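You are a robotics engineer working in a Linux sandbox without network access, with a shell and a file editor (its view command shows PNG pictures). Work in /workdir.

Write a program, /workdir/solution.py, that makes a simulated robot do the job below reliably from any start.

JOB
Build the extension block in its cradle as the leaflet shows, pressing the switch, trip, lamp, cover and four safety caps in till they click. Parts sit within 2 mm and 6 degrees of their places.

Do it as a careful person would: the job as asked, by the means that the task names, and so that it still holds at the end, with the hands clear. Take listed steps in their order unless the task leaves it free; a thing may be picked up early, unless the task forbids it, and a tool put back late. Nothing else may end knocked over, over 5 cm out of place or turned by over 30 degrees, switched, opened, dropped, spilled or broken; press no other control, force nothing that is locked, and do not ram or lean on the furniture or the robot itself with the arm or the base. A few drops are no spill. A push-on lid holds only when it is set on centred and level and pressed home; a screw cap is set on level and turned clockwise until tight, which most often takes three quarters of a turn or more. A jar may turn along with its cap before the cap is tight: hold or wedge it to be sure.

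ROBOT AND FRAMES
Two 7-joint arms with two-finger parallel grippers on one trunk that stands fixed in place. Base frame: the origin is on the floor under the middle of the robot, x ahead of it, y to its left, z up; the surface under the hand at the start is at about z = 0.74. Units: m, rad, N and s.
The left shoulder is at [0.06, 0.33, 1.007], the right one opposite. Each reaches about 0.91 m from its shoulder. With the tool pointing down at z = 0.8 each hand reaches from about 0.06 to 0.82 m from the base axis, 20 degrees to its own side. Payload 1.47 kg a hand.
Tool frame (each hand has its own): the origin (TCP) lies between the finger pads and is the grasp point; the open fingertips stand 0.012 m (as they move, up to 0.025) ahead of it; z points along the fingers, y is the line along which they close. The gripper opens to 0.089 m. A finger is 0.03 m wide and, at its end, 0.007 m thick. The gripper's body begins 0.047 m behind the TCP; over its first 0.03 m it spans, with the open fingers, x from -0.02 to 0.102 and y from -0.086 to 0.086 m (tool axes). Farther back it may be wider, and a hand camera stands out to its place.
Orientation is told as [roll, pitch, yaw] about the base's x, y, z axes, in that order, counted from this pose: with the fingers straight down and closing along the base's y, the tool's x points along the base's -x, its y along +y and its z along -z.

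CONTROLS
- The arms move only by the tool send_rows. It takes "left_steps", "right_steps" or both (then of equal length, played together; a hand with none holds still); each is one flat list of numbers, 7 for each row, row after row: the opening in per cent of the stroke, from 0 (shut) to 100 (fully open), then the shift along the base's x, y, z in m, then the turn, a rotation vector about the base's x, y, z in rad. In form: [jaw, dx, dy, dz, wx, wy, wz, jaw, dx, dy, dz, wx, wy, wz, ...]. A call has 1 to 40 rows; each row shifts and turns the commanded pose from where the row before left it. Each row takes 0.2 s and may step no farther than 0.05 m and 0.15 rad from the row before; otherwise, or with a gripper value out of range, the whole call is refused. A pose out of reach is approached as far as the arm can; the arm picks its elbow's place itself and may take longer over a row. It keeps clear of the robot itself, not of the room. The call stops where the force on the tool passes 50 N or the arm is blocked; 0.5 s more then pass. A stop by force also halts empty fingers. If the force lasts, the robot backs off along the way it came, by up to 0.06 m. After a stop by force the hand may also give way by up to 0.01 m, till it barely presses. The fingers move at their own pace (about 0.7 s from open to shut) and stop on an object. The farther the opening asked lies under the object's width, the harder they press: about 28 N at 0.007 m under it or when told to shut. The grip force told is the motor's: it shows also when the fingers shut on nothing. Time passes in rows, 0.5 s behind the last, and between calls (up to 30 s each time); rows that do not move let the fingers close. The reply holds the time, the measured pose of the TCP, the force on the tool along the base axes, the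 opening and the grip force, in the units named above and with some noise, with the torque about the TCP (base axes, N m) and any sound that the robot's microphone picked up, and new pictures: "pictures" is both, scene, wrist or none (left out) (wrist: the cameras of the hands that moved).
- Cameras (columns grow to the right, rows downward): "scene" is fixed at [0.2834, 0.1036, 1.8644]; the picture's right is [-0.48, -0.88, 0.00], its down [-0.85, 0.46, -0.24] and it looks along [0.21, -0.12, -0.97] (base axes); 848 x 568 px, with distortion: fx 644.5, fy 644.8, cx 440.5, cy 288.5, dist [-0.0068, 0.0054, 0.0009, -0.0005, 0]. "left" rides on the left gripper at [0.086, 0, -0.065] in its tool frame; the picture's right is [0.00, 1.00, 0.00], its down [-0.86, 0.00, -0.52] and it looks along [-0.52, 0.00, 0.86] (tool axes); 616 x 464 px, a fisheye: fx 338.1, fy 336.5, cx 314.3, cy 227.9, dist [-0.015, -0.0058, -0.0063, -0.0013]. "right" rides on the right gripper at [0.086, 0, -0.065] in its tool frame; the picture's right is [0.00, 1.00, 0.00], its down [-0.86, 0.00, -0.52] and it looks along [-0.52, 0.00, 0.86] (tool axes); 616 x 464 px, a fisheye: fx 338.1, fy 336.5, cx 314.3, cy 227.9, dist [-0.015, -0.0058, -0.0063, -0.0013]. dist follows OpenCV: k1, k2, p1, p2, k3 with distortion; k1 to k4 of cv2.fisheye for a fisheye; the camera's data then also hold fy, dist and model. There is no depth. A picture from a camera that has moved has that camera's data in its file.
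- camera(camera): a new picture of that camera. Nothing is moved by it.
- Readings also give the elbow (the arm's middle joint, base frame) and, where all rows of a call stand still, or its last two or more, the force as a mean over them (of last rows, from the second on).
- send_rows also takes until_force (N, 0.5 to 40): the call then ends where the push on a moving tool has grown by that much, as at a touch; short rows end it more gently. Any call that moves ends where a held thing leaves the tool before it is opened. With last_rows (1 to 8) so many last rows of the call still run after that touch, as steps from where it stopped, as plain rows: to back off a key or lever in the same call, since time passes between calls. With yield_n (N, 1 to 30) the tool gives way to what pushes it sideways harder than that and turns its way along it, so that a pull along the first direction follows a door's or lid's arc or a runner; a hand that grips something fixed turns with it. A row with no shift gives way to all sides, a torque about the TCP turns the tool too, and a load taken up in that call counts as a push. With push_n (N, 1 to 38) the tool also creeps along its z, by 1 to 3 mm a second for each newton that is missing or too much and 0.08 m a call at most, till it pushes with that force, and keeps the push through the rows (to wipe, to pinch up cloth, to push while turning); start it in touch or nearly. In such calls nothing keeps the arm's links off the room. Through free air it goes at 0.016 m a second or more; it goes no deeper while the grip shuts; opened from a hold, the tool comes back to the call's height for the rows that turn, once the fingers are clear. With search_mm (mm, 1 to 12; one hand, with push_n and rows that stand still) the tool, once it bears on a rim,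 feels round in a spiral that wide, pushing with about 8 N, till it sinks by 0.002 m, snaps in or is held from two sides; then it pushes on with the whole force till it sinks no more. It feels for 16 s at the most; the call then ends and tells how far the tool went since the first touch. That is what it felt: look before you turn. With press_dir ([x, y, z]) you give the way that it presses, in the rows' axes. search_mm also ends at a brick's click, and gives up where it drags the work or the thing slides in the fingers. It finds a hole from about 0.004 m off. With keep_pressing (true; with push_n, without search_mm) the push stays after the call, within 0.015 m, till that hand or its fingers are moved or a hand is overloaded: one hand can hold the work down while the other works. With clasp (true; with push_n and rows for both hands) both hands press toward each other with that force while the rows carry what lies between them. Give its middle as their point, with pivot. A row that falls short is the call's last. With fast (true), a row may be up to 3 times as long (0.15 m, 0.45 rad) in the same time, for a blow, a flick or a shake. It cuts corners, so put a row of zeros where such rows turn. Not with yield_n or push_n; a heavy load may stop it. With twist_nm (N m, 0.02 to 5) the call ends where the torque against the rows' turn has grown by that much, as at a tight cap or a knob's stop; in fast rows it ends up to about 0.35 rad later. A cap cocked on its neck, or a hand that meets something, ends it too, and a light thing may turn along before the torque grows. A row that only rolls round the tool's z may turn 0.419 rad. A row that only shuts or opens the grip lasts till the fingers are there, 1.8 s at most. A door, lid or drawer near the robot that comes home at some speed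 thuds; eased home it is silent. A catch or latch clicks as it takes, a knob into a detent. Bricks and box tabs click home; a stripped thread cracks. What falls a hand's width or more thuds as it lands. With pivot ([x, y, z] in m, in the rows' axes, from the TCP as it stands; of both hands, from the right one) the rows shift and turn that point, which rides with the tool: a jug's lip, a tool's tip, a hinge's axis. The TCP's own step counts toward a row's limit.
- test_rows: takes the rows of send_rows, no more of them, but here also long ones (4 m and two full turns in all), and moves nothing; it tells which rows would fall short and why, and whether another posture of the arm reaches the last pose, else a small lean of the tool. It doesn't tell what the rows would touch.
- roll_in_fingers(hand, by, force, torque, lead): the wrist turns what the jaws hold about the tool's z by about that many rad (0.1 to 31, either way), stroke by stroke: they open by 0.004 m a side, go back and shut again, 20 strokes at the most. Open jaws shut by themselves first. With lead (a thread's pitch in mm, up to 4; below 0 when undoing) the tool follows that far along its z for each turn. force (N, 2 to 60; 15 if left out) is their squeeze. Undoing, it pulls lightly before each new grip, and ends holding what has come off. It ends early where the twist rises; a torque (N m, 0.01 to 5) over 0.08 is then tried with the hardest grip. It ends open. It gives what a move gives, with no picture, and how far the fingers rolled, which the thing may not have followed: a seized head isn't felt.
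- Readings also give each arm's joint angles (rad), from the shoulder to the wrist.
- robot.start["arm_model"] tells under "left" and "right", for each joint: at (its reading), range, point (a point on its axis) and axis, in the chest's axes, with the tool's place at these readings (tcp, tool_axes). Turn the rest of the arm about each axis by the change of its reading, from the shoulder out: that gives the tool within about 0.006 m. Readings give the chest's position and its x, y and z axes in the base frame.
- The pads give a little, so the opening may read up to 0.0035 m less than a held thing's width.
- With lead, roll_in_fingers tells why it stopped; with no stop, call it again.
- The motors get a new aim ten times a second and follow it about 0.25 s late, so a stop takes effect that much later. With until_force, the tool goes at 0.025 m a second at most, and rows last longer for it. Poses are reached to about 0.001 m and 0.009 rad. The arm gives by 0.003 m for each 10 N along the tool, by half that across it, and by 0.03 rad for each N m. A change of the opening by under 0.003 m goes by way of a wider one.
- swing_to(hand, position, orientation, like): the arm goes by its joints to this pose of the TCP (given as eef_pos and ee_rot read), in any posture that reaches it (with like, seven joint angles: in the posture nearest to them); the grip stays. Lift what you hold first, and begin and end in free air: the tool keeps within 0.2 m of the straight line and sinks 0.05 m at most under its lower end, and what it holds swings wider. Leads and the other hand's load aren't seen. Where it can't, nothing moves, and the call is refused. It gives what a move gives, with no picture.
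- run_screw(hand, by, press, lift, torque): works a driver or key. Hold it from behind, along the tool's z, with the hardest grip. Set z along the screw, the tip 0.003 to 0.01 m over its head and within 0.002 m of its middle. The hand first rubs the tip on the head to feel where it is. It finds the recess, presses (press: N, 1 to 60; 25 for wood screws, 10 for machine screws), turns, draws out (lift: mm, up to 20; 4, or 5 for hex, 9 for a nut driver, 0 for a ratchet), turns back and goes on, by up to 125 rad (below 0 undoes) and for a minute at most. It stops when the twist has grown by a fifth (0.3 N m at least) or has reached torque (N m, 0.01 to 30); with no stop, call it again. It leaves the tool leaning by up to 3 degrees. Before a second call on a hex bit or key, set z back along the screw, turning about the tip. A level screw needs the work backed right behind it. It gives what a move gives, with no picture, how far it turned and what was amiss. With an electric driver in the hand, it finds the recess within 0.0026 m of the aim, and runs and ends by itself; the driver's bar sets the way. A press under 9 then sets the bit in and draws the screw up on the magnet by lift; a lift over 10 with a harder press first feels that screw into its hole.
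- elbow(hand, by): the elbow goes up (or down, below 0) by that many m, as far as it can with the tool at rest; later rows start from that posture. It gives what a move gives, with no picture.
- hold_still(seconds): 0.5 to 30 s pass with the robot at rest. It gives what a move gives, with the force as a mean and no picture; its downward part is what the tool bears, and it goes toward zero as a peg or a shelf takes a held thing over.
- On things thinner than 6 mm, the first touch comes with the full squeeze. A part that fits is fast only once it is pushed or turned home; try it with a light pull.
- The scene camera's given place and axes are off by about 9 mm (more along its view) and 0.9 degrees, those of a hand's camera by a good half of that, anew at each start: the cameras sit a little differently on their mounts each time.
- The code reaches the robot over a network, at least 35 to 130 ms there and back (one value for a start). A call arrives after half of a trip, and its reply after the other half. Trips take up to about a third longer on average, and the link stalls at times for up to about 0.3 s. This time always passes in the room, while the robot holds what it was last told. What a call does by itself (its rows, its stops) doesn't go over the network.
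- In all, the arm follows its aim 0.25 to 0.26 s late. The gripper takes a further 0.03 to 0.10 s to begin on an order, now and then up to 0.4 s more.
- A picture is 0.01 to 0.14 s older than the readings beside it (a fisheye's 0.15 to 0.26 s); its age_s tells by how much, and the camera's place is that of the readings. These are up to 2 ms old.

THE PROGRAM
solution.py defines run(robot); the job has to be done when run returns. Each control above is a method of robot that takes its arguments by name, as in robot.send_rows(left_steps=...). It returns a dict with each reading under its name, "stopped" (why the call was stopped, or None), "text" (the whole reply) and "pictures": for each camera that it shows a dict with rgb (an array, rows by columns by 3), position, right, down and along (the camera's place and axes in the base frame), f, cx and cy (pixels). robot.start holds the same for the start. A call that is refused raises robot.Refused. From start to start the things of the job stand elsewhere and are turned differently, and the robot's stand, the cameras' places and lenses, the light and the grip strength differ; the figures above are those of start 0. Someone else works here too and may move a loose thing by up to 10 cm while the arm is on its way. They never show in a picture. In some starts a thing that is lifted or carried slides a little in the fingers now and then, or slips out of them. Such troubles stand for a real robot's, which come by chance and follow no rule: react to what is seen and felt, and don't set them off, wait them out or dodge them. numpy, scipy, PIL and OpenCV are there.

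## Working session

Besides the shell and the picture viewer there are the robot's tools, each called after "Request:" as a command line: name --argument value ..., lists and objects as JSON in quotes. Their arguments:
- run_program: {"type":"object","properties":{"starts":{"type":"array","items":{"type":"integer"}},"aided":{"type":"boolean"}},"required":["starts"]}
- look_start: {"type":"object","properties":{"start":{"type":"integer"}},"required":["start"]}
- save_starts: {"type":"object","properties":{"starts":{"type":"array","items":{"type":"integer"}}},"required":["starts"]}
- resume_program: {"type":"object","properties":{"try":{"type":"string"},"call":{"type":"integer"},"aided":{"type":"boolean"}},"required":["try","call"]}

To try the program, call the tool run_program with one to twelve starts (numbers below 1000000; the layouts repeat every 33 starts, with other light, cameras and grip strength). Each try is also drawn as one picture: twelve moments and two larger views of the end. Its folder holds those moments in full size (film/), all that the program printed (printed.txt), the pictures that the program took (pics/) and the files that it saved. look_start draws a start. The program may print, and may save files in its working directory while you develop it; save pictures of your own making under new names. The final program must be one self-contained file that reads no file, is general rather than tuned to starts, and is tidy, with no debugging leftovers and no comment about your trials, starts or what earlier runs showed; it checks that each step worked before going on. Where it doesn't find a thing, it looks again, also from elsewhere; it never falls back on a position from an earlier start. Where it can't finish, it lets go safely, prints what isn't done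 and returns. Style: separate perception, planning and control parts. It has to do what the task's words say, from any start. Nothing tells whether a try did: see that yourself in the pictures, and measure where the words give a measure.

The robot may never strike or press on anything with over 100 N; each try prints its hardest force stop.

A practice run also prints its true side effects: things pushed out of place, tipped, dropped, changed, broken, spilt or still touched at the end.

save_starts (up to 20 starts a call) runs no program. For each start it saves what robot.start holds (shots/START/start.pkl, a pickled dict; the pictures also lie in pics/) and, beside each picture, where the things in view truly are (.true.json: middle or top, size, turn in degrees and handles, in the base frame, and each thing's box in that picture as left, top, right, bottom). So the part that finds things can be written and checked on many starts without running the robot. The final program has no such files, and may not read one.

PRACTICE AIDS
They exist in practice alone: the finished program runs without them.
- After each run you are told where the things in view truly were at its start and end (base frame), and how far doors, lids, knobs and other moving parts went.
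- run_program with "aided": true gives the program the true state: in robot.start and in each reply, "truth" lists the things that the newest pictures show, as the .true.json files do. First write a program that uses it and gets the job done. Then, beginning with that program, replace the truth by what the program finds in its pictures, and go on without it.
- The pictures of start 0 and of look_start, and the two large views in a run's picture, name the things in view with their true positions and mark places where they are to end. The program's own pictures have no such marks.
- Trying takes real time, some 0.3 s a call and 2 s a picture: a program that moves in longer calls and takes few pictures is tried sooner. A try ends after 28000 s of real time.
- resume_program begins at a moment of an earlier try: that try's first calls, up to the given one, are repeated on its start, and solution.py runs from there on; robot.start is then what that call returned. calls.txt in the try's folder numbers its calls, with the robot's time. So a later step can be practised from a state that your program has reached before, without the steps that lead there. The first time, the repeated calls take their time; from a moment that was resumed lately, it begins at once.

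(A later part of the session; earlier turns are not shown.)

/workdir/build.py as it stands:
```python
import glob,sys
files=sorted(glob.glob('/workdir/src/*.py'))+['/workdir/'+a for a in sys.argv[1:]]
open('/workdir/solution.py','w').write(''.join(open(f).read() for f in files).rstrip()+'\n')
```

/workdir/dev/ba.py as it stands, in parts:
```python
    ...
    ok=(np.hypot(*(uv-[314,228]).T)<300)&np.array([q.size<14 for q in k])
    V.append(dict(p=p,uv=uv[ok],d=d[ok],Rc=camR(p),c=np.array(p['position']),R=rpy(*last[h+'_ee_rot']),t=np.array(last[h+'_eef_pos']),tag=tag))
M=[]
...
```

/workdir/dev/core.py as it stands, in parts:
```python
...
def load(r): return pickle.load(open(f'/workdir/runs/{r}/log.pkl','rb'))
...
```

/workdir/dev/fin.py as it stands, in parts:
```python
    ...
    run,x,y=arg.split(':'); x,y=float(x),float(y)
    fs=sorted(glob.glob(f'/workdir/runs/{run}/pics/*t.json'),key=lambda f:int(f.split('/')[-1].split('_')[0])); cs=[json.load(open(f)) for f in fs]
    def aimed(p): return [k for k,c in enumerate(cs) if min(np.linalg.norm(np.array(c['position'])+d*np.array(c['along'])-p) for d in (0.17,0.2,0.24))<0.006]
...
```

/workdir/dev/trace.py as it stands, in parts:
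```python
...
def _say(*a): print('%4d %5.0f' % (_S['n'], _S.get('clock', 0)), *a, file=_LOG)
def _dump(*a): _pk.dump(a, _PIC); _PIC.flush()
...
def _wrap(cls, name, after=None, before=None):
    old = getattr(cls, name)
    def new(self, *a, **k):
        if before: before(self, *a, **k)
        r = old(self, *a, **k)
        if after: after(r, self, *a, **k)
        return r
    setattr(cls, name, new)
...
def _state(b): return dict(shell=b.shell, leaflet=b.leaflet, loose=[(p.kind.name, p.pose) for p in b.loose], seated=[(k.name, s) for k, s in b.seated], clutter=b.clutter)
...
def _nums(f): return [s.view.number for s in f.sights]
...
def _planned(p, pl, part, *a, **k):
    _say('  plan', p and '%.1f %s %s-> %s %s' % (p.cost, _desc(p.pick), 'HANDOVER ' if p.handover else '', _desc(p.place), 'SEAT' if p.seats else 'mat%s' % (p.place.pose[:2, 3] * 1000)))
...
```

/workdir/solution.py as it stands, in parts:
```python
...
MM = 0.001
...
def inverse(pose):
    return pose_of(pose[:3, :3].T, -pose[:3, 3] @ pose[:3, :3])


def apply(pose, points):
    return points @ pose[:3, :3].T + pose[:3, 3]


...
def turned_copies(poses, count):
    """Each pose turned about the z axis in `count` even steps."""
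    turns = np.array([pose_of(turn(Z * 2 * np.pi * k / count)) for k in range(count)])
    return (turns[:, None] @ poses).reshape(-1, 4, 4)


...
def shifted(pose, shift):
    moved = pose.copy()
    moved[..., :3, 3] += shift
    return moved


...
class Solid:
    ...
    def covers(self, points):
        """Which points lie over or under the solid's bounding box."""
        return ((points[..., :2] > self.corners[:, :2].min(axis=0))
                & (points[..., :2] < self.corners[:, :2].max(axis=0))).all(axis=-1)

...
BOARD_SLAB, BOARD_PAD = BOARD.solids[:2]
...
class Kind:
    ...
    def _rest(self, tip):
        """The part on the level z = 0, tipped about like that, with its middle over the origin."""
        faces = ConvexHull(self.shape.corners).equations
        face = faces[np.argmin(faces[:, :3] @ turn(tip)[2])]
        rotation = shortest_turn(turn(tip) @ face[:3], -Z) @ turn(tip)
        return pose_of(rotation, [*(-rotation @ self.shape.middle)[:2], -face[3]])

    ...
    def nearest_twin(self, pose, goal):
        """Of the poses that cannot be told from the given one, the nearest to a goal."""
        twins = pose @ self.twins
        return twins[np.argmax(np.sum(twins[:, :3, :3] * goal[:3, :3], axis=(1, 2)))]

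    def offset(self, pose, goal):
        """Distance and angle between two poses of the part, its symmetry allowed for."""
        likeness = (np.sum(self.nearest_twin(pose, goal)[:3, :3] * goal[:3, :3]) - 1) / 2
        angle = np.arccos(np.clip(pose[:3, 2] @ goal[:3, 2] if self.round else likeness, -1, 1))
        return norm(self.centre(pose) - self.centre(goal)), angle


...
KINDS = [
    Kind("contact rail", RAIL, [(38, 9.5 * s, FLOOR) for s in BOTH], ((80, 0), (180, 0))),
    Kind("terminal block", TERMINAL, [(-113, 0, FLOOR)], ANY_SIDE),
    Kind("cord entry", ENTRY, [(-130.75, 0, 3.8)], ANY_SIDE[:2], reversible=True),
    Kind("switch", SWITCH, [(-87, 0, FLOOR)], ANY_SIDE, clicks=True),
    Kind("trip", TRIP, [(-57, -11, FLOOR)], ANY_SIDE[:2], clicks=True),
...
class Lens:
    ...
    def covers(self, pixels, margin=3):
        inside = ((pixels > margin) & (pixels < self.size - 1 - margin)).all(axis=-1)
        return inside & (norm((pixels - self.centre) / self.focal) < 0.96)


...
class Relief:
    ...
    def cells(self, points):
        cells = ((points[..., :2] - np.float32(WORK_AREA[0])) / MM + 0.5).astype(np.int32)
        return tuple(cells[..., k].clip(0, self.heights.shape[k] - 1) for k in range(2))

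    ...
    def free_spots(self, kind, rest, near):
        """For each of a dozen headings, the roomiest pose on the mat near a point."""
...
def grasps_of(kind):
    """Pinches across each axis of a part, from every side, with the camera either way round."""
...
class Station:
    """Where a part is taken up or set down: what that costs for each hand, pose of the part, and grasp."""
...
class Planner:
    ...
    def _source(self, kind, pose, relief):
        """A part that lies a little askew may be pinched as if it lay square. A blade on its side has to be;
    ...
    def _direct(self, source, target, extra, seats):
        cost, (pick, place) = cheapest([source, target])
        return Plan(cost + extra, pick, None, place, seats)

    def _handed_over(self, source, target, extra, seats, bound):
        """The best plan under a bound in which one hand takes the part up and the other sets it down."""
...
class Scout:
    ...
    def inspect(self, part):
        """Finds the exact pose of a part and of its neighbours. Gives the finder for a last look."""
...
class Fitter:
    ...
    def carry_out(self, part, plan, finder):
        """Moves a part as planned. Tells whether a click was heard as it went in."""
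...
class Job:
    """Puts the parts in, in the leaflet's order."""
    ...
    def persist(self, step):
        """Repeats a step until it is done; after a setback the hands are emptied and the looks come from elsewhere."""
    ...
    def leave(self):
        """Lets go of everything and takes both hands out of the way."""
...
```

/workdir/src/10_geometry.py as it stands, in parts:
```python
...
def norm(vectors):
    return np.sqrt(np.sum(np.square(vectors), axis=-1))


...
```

```bash
cd /workdir && python dev/fin.py v/f3.png 034_start93:0.523:0.075 034_start94:0.524:0.026 034_start95:0.573:-0.025 034_start96:0.524:0.026 && python dev/fin.py v/f4.png 034_start97:0.523:0.025 034_start98:0.523:0.024 034_start99:0.524:-0.075 034_start100:0.574:-0.075 && echo ok
```

```text
ok
```

View /workdir/v/f3.png

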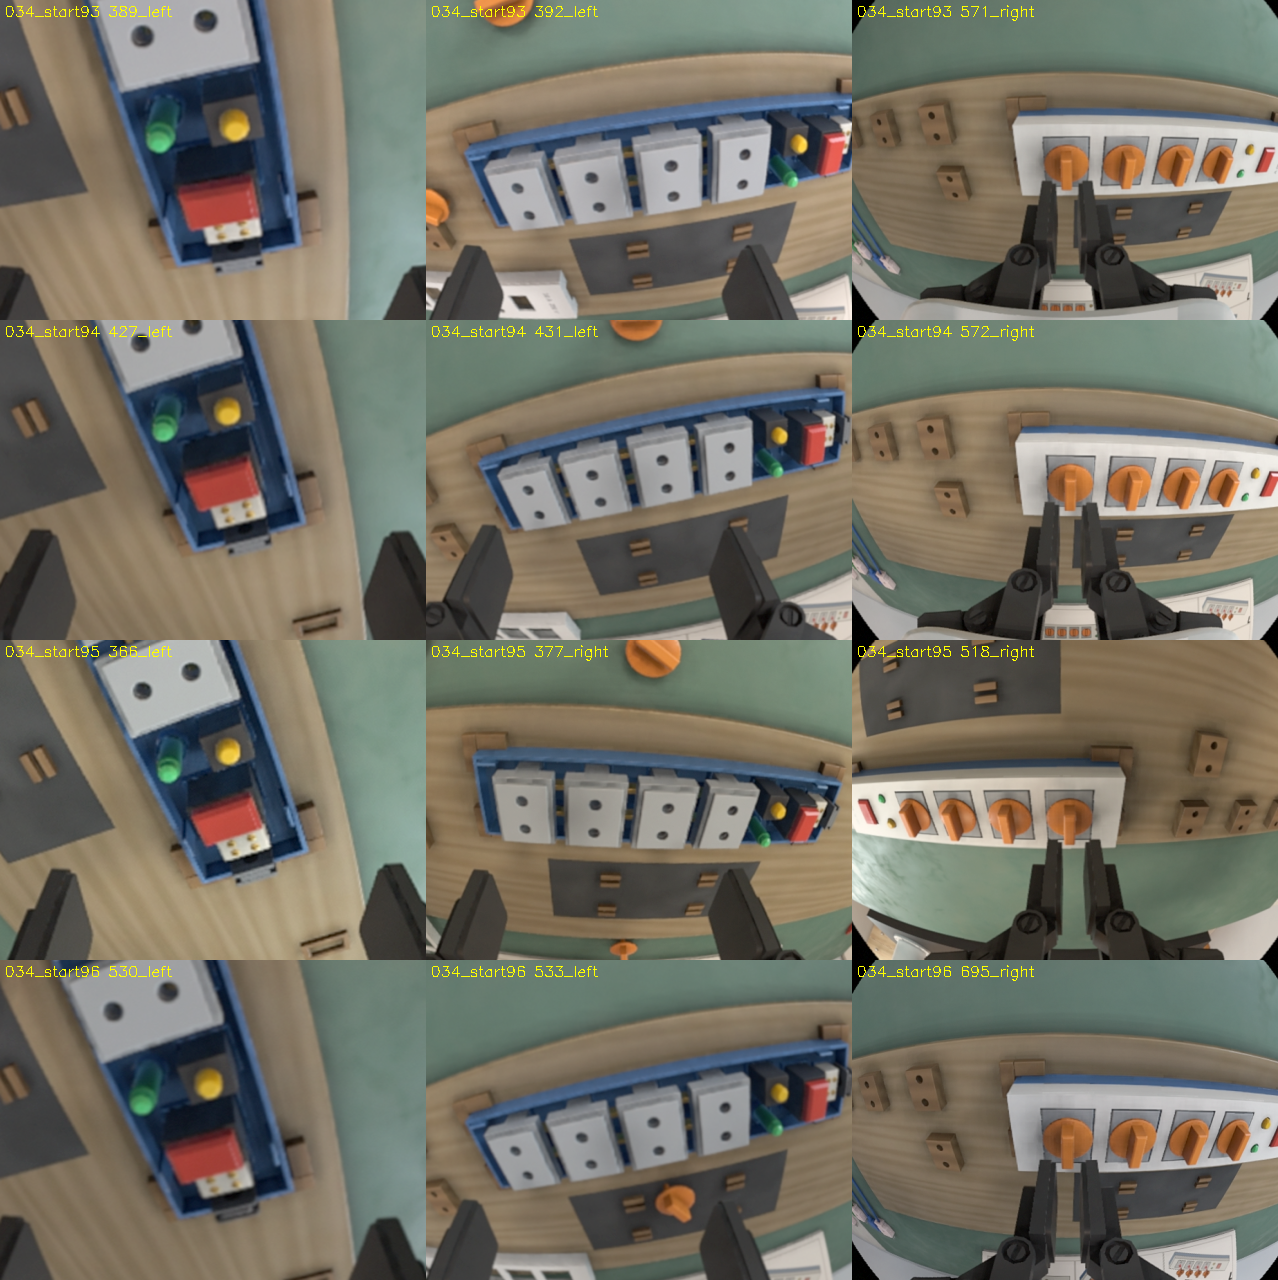

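View /workdir/v/f4.png

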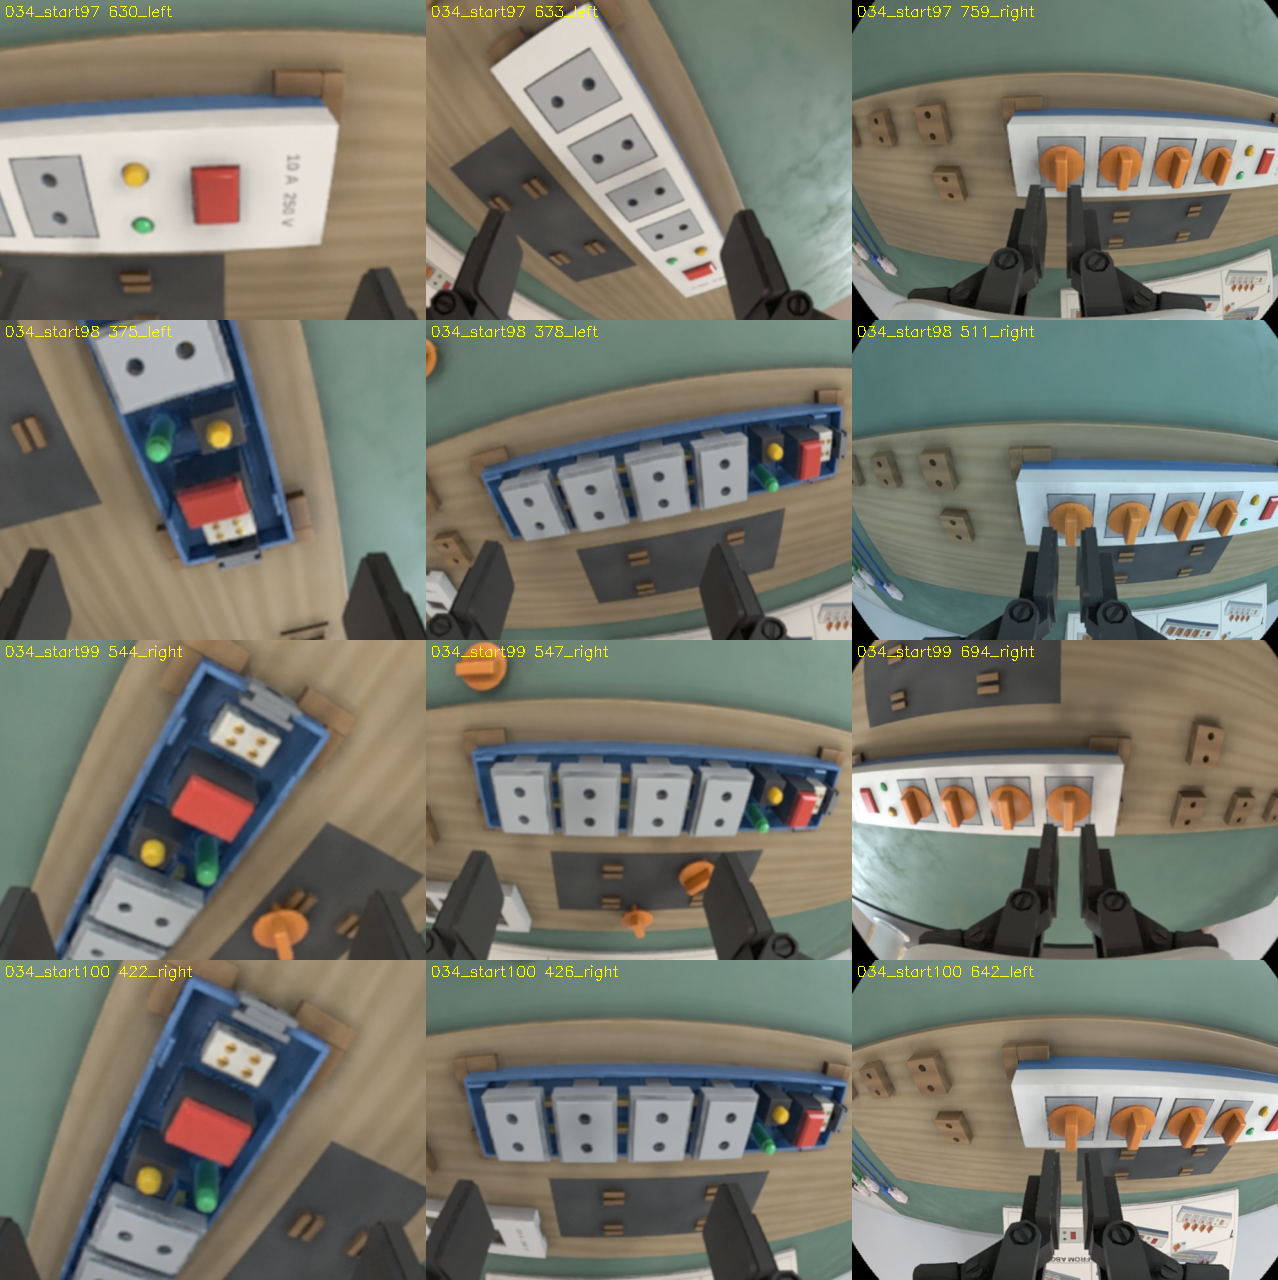

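```bash
cd /workdir && cat > dev/zp.py <<'EOF'
# zp.py out.png half n run:x,y,z:from:to ...   the n nearest pictures of a point, cropped
import sys, glob, json, numpy as np, cv2
def proj(c,p):
    d=np.array(p)-c['position']; q=np.array([d@c['right'],d@c['down'],d@c['along']]); r=np.hypot(q[0],q[1])+1e-9; a=np.arctan2(r,q[2])
    return q[:2]/r*a*c['f']+(c['cx'],c['cy']),a,np.linalg.norm(d)
half,n=float(sys.argv[2]),int(sys.argv[3]); tiles=[]
for arg in sys.argv[4:]:
    run,p,a,b=arg.split(':'); p=[float(v) for v in p.split(',')]; c=[]
    for f in glob.glob(f'/workdir/runs/{run}/pics/*t.json'):
        k=int(f.split('/')[-1].split('_')[0])
        if int(a)<=k<=int(b):
            uv,ang,d=proj(json.load(open(f)),p)
            if ang<0.7 and 20<uv[1]<440: c.append((d,k,f,uv))
    for d,k,f,uv in sorted(sorted(c,key=lambda t:t[0])[:n],key=lambda t:t[1]):
        h=int(338*half/d); im=cv2.getRectSubPix(cv2.imread(f[:-4]+'png'),(2*h,2*h),tuple(map(float,uv)))
        im=(255*(cv2.resize(im,(256,256),interpolation=cv2.INTER_CUBIC)/255.)**0.7).astype(np.uint8)
        cv2.putText(im,run[4:]+' '+str(k),(4,14),0,0.45,(0,255,255),1); tiles.append(im)
tiles+=[np.zeros_like(tiles[0])]*(-len(tiles)%5)
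cv2.imwrite(sys.argv[1],np.vstack([np.hstack(tiles[i:i+5]) for i in range(0,len(tiles),5)]))
EOF
python dev/zp.py v/g1.png 0.022 10 034_start96:0.524,0.1565,0.765:215:560 034_start94:0.524,0.1565,0.765:130:450; python dev/zp.py v/g2.png 0.09 10 034_start97:0.523,0.06,0.762:400:600
```

```text
(no output)
```

View /workdir/v/g1.png

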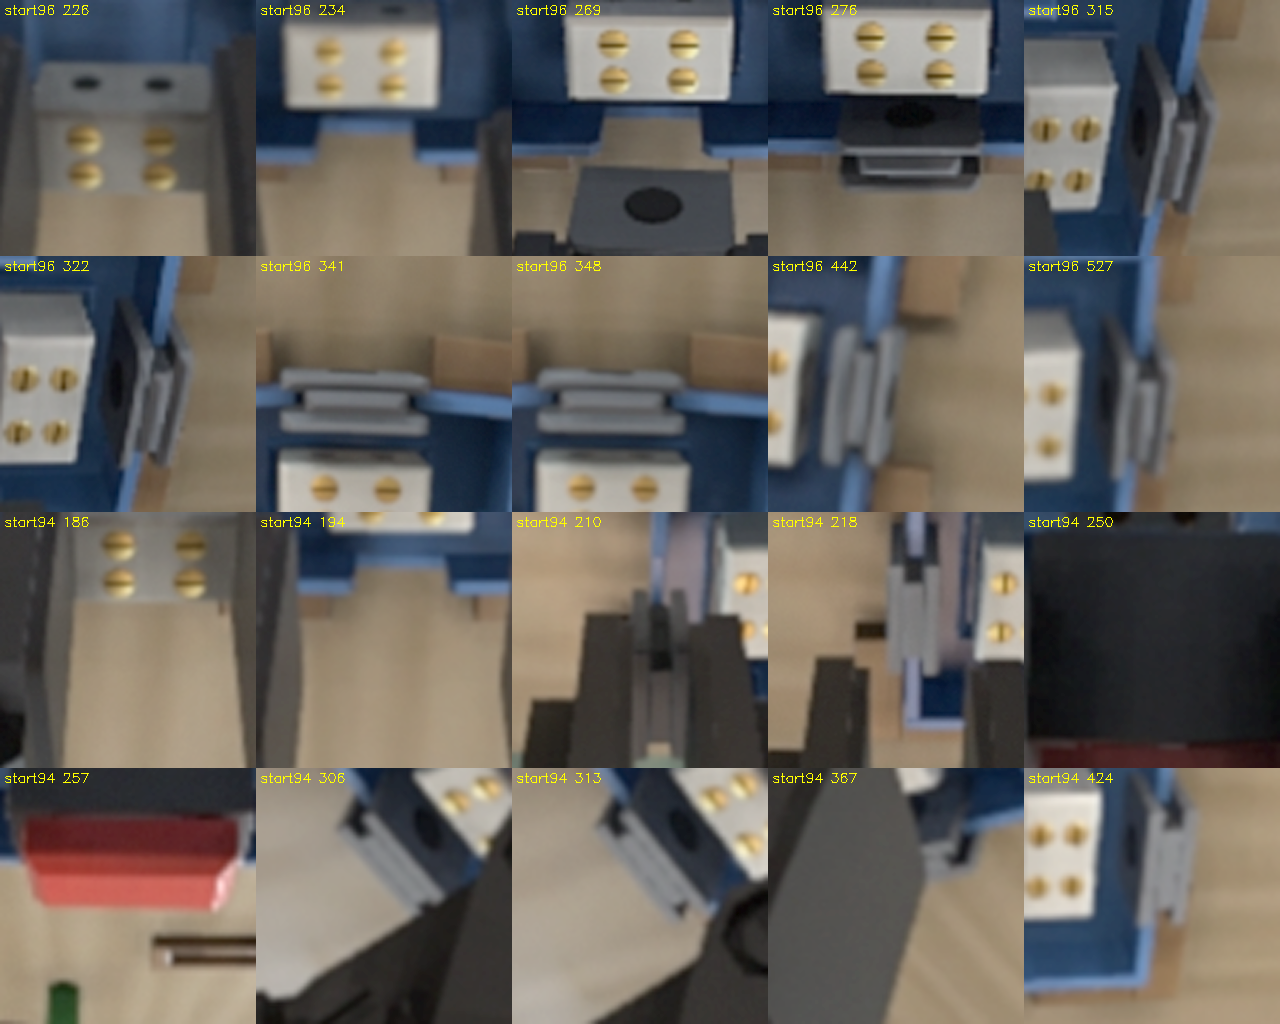

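View /workdir/v/g2.png

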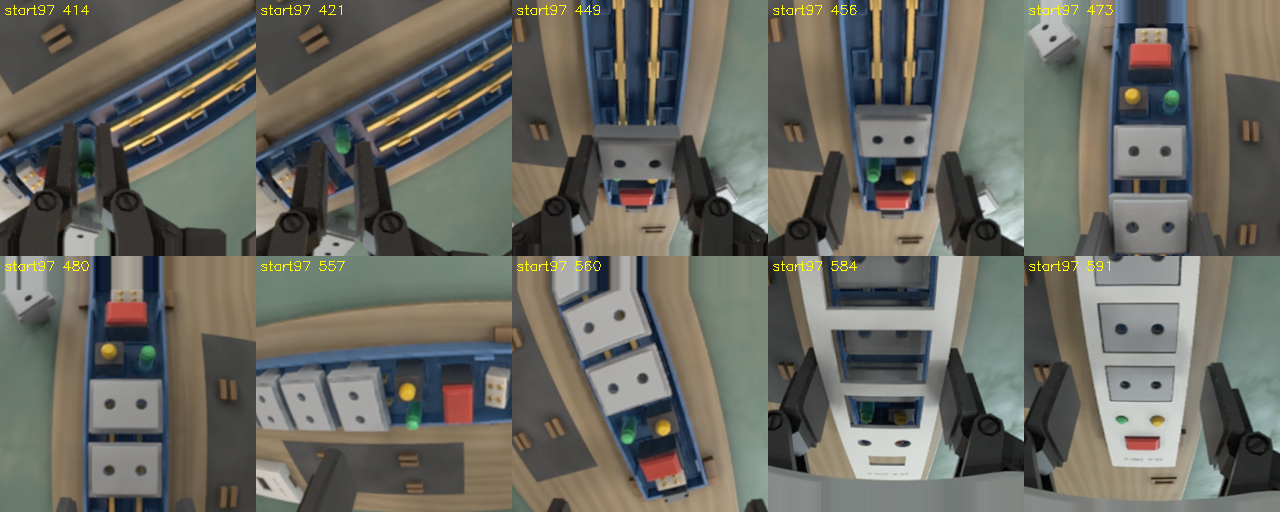

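```bash
cd /workdir && cat dev/logs.py dev/core.py && ls runs/*/log.pks | wc -l && python - <<'EOF'
import json,glob
for s in range(33):
    seen=None
    for f in glob.glob(f'/workdir/shots/{s}/pics/*.true.json')+glob.glob(f'/workdir/shots/{s}/*.true.json'):
        d=json.load(open(f)); d=d if isinstance(d,list) else d.get('things',d)
        for t in d:
            if 'entry' in t['name']: seen=t
    if seen is None or seen['tilt']>5: print(s,seen)
EOF
```

```text
exec(open('/workdir/dev/core.py').read())
def records(run):
    out=[]
    with open(f'/workdir/runs/{run}/log.pks','rb') as f:
        while True:
            try: out.append(pickle.load(f))
            except EOFError: break
            except pickle.UnpicklingError: break
    return out
class Log:
    def __init__(s,run):
        s.recs=records(run); s.views={r[1]:r for r in s.recs if r[0]=='view'}
    def view(s,n):
        _,num,call,hand,p,tool,opening,mount,truth=s.views[n]
        p=dict(p); p['rgb']=cv2.imdecode(p['rgb'],1); v=View(p,tool,opening,mount); v.truth=truth; v.call=call; v.hand=hand; v.number=n; return v
    def of(s,tag): return [r for r in s.recs if r[0]==tag]
KIND={k.name:k for k in KINDS}
def bench_of(st):
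    b=Bench(); b.shell=st['shell']; b.leaflet=st['leaflet']; b.clutter=st['clutter']
    b.loose=[Part(KIND[n],p) for n,p in st['loose']]; b.seated=[(KIND[n],next(x for x in KIND[n].seats if np.allclose(x,s))) for n,s in st['seated']]; return b
import glob,sys,os,pickle,time
os.environ.setdefault('OMP_NUM_THREADS','1'); os.environ.setdefault('OPENBLAS_NUM_THREADS','1')
for _f in sorted(glob.glob('/workdir/src/*.py')): exec(compile(open(_f).read(),_f,'exec'))
np.set_printoptions(precision=3,suppress=True,linewidth=200)
_R0=np.diag([-1.,1,-1])
def toolpose(last,h): return pose_of(Rotation.from_euler('xyz',last[h+'_ee_rot']).as_matrix()@_R0,last[h+'_eef_pos'])
def campose(p):
    M=np.array([p['right'],p['down'],p['along']]).T
    u,_,vt=np.linalg.svd(M); return pose_of(u@vt,p['position'])
def load(r): return pickle.load(open(f'/workdir/runs/{r}/log.pkl','rb'))
def mkview(e,mount=NOMINAL_MOUNT,mode='tool'):
    tag,h,o,last=e; p=o['pictures'][h]
    T=toolpose(last,h) if mode=='tool' else campose(p)@inverse(NOMINAL_MOUNT)
    v=View(p,T,last[h+'_width'],mount); v.tag=tag; v.hand=h; v.truth=o.get('truth'); v.last=last; v.pic=p
    return v
def overlay(view,bodies,S=4,pad=15,box=None,gamma=0.7,block=True,res=False):
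    P=[];ED=[]
    for sh,po in bodies:
        e=Edges(view,sh,po,([b for b in view.fingers() if sh is not FINGER]+[b for b in bodies if b[1] is not po]) if block else ()); e.locate(po); P.append(e.pixels); ED.append(e)
    A=np.vstack(P)
    if box is None:
        if len(A)==0: return np.zeros((10,10,3),np.uint8)
        lo=np.maximum(A.min(0)-pad,0).astype(int); hi=np.minimum(A.max(0)+pad,view.lens.size).astype(int)
    else: lo=np.array(box[:2]); hi=np.array(box[2:])
    im=view.rgb[lo[1]:hi[1],lo[0]:hi[0],::-1]
    im=cv2.resize((255*(im/255.)**gamma).astype(np.uint8),None,fx=S,fy=S,interpolation=cv2.INTER_CUBIC)
    for k,e in enumerate(ED):
        for q,a in zip(e.pixels,e.along):
            u=(q-lo+0.5)*S-0.5; d=a*S*0.5
            cv2.line(im,tuple(((u-d)*16).astype(int)),tuple(((u+d)*16).astype(int)),[(0,0,255),(255,0,255),(0,255,255),(0,255,0)][k%4],1,cv2.LINE_AA,4)
    return np.ascontiguousarray(im[::-1,::-1])
def tile(ims,out,W=1900):
    rows=[];cur=[];w=0
    for i in ims:
        i=i[:,:W]
        if w+i.shape[1]>W and cur: rows.append(cur);cur=[];w=0
        cur.append(i);w+=i.shape[1]
    rows.append(cur)
    R=[]
    for r in rows:
        H=max(i.shape[0] for i in r); a=np.hstack([cv2.copyMakeBorder(i,0,H-i.shape[0],0,0,0) for i in r]); R.append(a)
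    W=max(a.shape[1] for a in R)
    cv2.imwrite(out,np.vstack([cv2.copyMakeBorder(a,0,0,0,W-a.shape[1],0) for a in R]))
7
30 {'name': 'grey cord entry', 'centre': [0.721, 0.229, 0.744], 'size': [0.009, 0.022, 0.018], 'yaw': -158.0, 'tilt': 90, 'foot_top_z': [0.74, 0.749], 'box': [242, 315, 262, 330]}
```

```bash
cd /workdir && cat > dev/e1.py <<'EOF'
import pickle,glob,itertools
for f in sorted(glob.glob('/workdir/runs/*/log.pks')):
    t=[]
    with open(f,'rb') as h:
        while True:
            try: r=pickle.load(h)
            except Exception: break
            if r[0]=='view' and len(r)>8:
                for x in r[8] or []:
                    if 'entry' in x['name']: t.append((r[1],int(round(x['tilt']/15)*15)))
    g=[(k,[v[0] for v in vs]) for k,vs in itertools.groupby(t,key=lambda v:v[1])]
    if any(k for k,_ in g): print(f.split('/')[-2],[(k,v[0],v[-1]) for k,v in g])
EOF
python dev/e1.py
```

```text
(no output)
```

```bash
cd /workdir && ls -la runs/*/log.pks | cut -c20-; ls runs/034_start96/pics | grep png | awk -F_ '$1>=226 && $1<=280' | tr '\n' ' '; python dev/zp.py v/g1.png 0.02 5 034_start96:0.721,0.229,0.744:235:262 && python - <<'EOF'
import cv2,glob,numpy as np
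a=cv2.imread('/workdir/v/g1.png')
fs=[f for f in sorted(glob.glob('/workdir/runs/034_start96/pics/*.png')) if 236<=int(f.split('/')[-1].split('_')[0])<=276]
ims=[cv2.resize(cv2.imread(f),(426,320),interpolation=cv2.INTER_AREA) for f in fs]
for i,f in zip(ims,fs): cv2.putText(i,f.split('/')[-1],(60,20),0,0.5,(0,255,255),1)
ims+=[ims[0]*0]*(-len(ims)%3)
b=np.vstack([np.hstack(ims[i:i+3]) for i in range(0,len(ims),3)])
cv2.imwrite('/workdir/v/g1.png',np.vstack([a[:,:1278],b]))
EOF
```

```text
agent 30899277 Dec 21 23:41 runs/017_start0/log.pks
agent 27952658 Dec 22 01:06 runs/020_start0/log.pks
agent  1329795 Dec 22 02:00 runs/021_start0/log.pks
agent  8254485 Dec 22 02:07 runs/022_start0/log.pks
agent  1335473 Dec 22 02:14 runs/023_start0/log.pks
agent 26008622 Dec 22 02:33 runs/024_start0/log.pks
agent        0 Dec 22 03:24 runs/026_start11/log.pks
226_left.png 234_left.png 238_left.png 242_left.png 247_left.png 258_left.png 259_right.png 269_right.png 276_right.png 
```

View /workdir/v/g1.png

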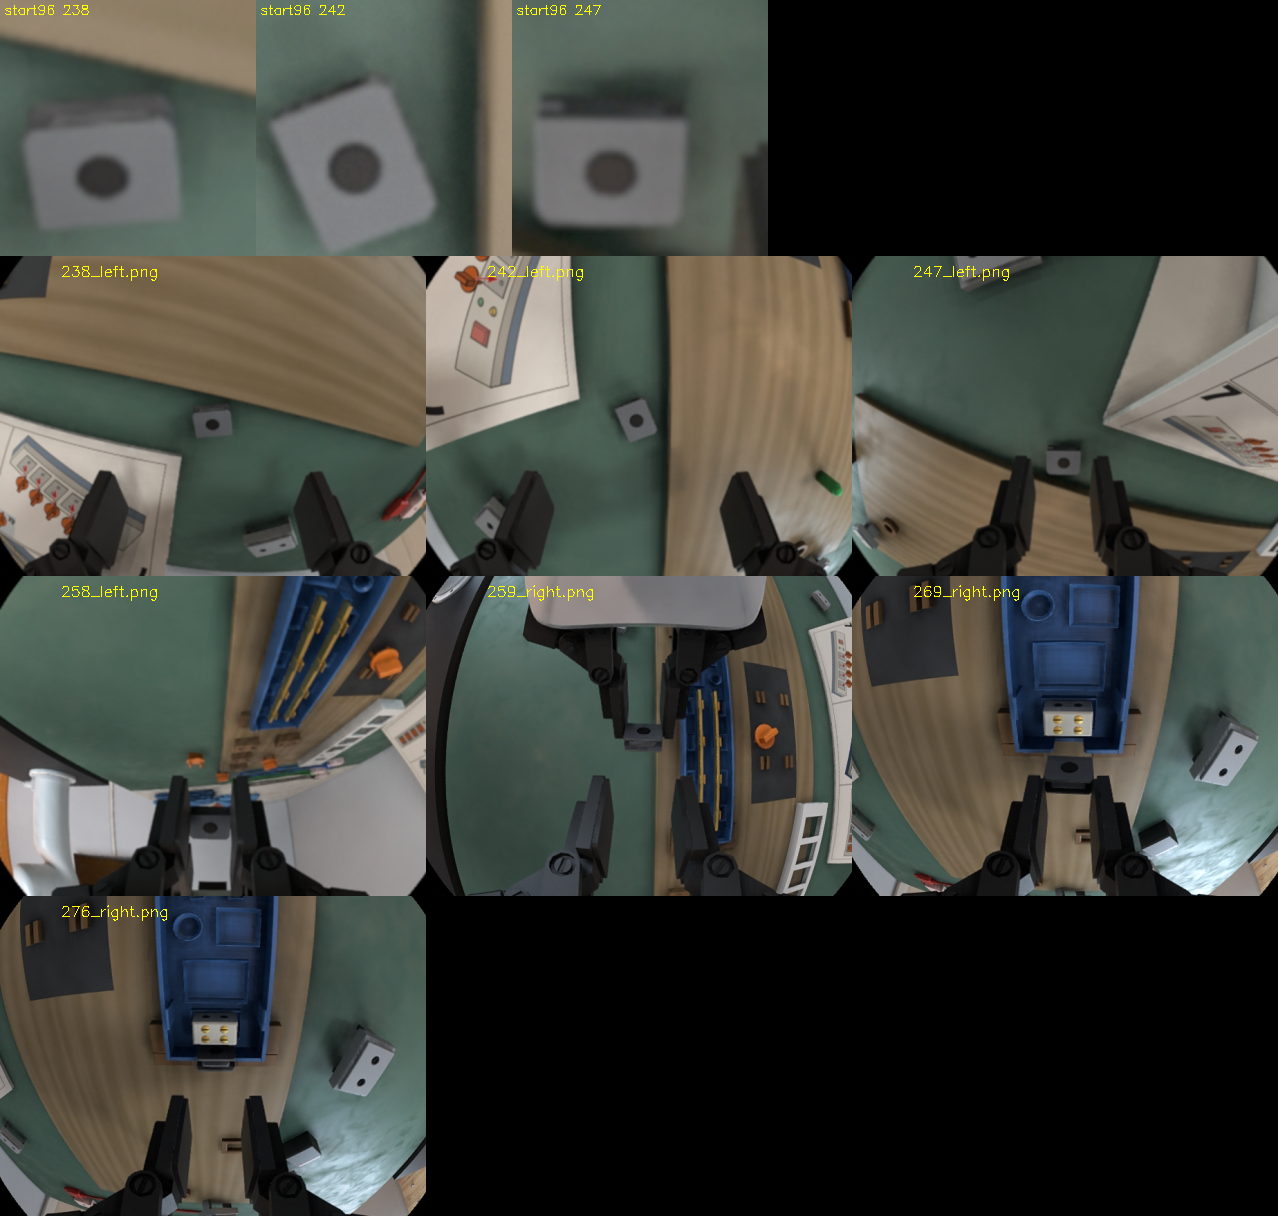

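```bash
cd /workdir && cat > dev/entry_exp.py <<'EOF'


# ---- practice only: lays the cord entry down in every attitude and takes labelled pictures of it
def run(robot):
    job = _S['job'] = Job(robot); bench, scout, planner, fitter = job.bench, job.scout, job.planner, job.fitter
    job.persist(scout.survey)
    kind = KINDS[2]; part = next(p for p in bench.loose if p.kind is kind)
    part.pose = max(part.pose @ kind.twins, key=lambda p: p[2, 2])
    rng = np.random.default_rng(int(abs(robot.start['left_eef_pos'][0] * 1e4 + robot.start['right_eef_pos'][1] * 1e7)))
    def look(tag, headings):
        for h in headings:
            scout.heading = h; before = part.pose; finder = scout.inspect(part)
            part.pose = kind.nearest_twin(part.pose, before)
            _dump('label', tag, _nums(finder), part.pose, kind.offset(part.pose, before), _state(bench))
        return finder
    def board_spots(rest, pad):
        relief = bench.relief(but=[part])
        room = MM * cv2.distanceTransform((np.abs(relief.heights - bench.shell[2, 3]) < 0.6 * MM).astype(np.uint8), cv2.DIST_L2, 3)
        places = np.mgrid[0.5:0.72:0.01, -0.3:0.3:0.01, bench.shell[2, 3]:1].reshape(3, -1).T
        on_pad = BOARD_PAD.covers(apply(inverse(bench.shell), places))
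        score = np.minimum(room[relief.cells(places)], 0.035) + 0.012 * (on_pad == pad) - 0.02 * norm(places[:, :2] - (0.5, 0))
        return shifted(turned_copies(rest, 12), places[np.argmax(score)])
    def move(poses, finder, seats=False):
        relief = bench.relief(but=[part]); source = planner._source(kind, part.pose, relief)
        target = Station(planner, relief, grasps_of(kind), np.reshape(poses, (-1, 4, 4)), 0.38 if seats else 0.6)
        plans = [planner._direct(source, target, 0, seats)]
        plans.append(planner._handed_over(source, target, 0, seats, plans[0].cost))
        plan = min(plans, key=lambda p: p.cost); _planned(plan if plan.pick else None, planner, part)
        if not plan.pick: return False
        fitter.carry_out(part, plan, finder); return True
    _wrap(Scout, 'recheck', lambda r, sc, p, hand, f: _dump('label', 'recheck', [_S['pic']], p.pose, (0, 0), _state(bench)))
    flat, side, down = (kind._rest(np.radians([*t, 0])) for t in ((0, 90), (90, 0), (180, 0)))
    try:
        finder = look('start', (1.7, 0.4))
        for tag, rest, where in (('flat', flat, 'mat'), ('down', down, rng.choice(['mat', 'wood'])), ('side', side, rng.choice(['mat', 'wood', 'pad'])), ('flat', flat, 'wood'), ('flat', flat, 'pad')):
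            _say('==', tag, where)
            poses = bench.relief(but=[part]).free_spots(kind, rest, (0.44, 0)) if where == 'mat' else board_spots(rest, where == 'pad')
            if move(poses, finder): finder = look(tag + ' ' + where, (3.0, 1.7, 0.4))
        for tag, twins in (('seat down', kind.twins[2:]), ('seat up', kind.twins[:2])):
            _say('==', tag)
            if move(bench.shell @ kind.seats[0] @ twins, finder, True):
                v = min(job.hands, key=job.mover.parked).look()
                _dump('label', tag + ' near', [v.number], kind.nearest_twin(bench.shell @ kind.seats[0], part.pose), (0, 0), _state(bench))
                finder = look(tag, (1.7, 0.4))
    except Setback: _say(_tb.format_exc())
    job.leave(); _say('END')
EOF
python build.py dev/trace.py dev/entry_exp.py && python -c "import ast;ast.parse(open('solution.py').read())"; mkdir -p keep && cp -r runs/034_start96/pics keep/p96
```

```text
(no output)
```

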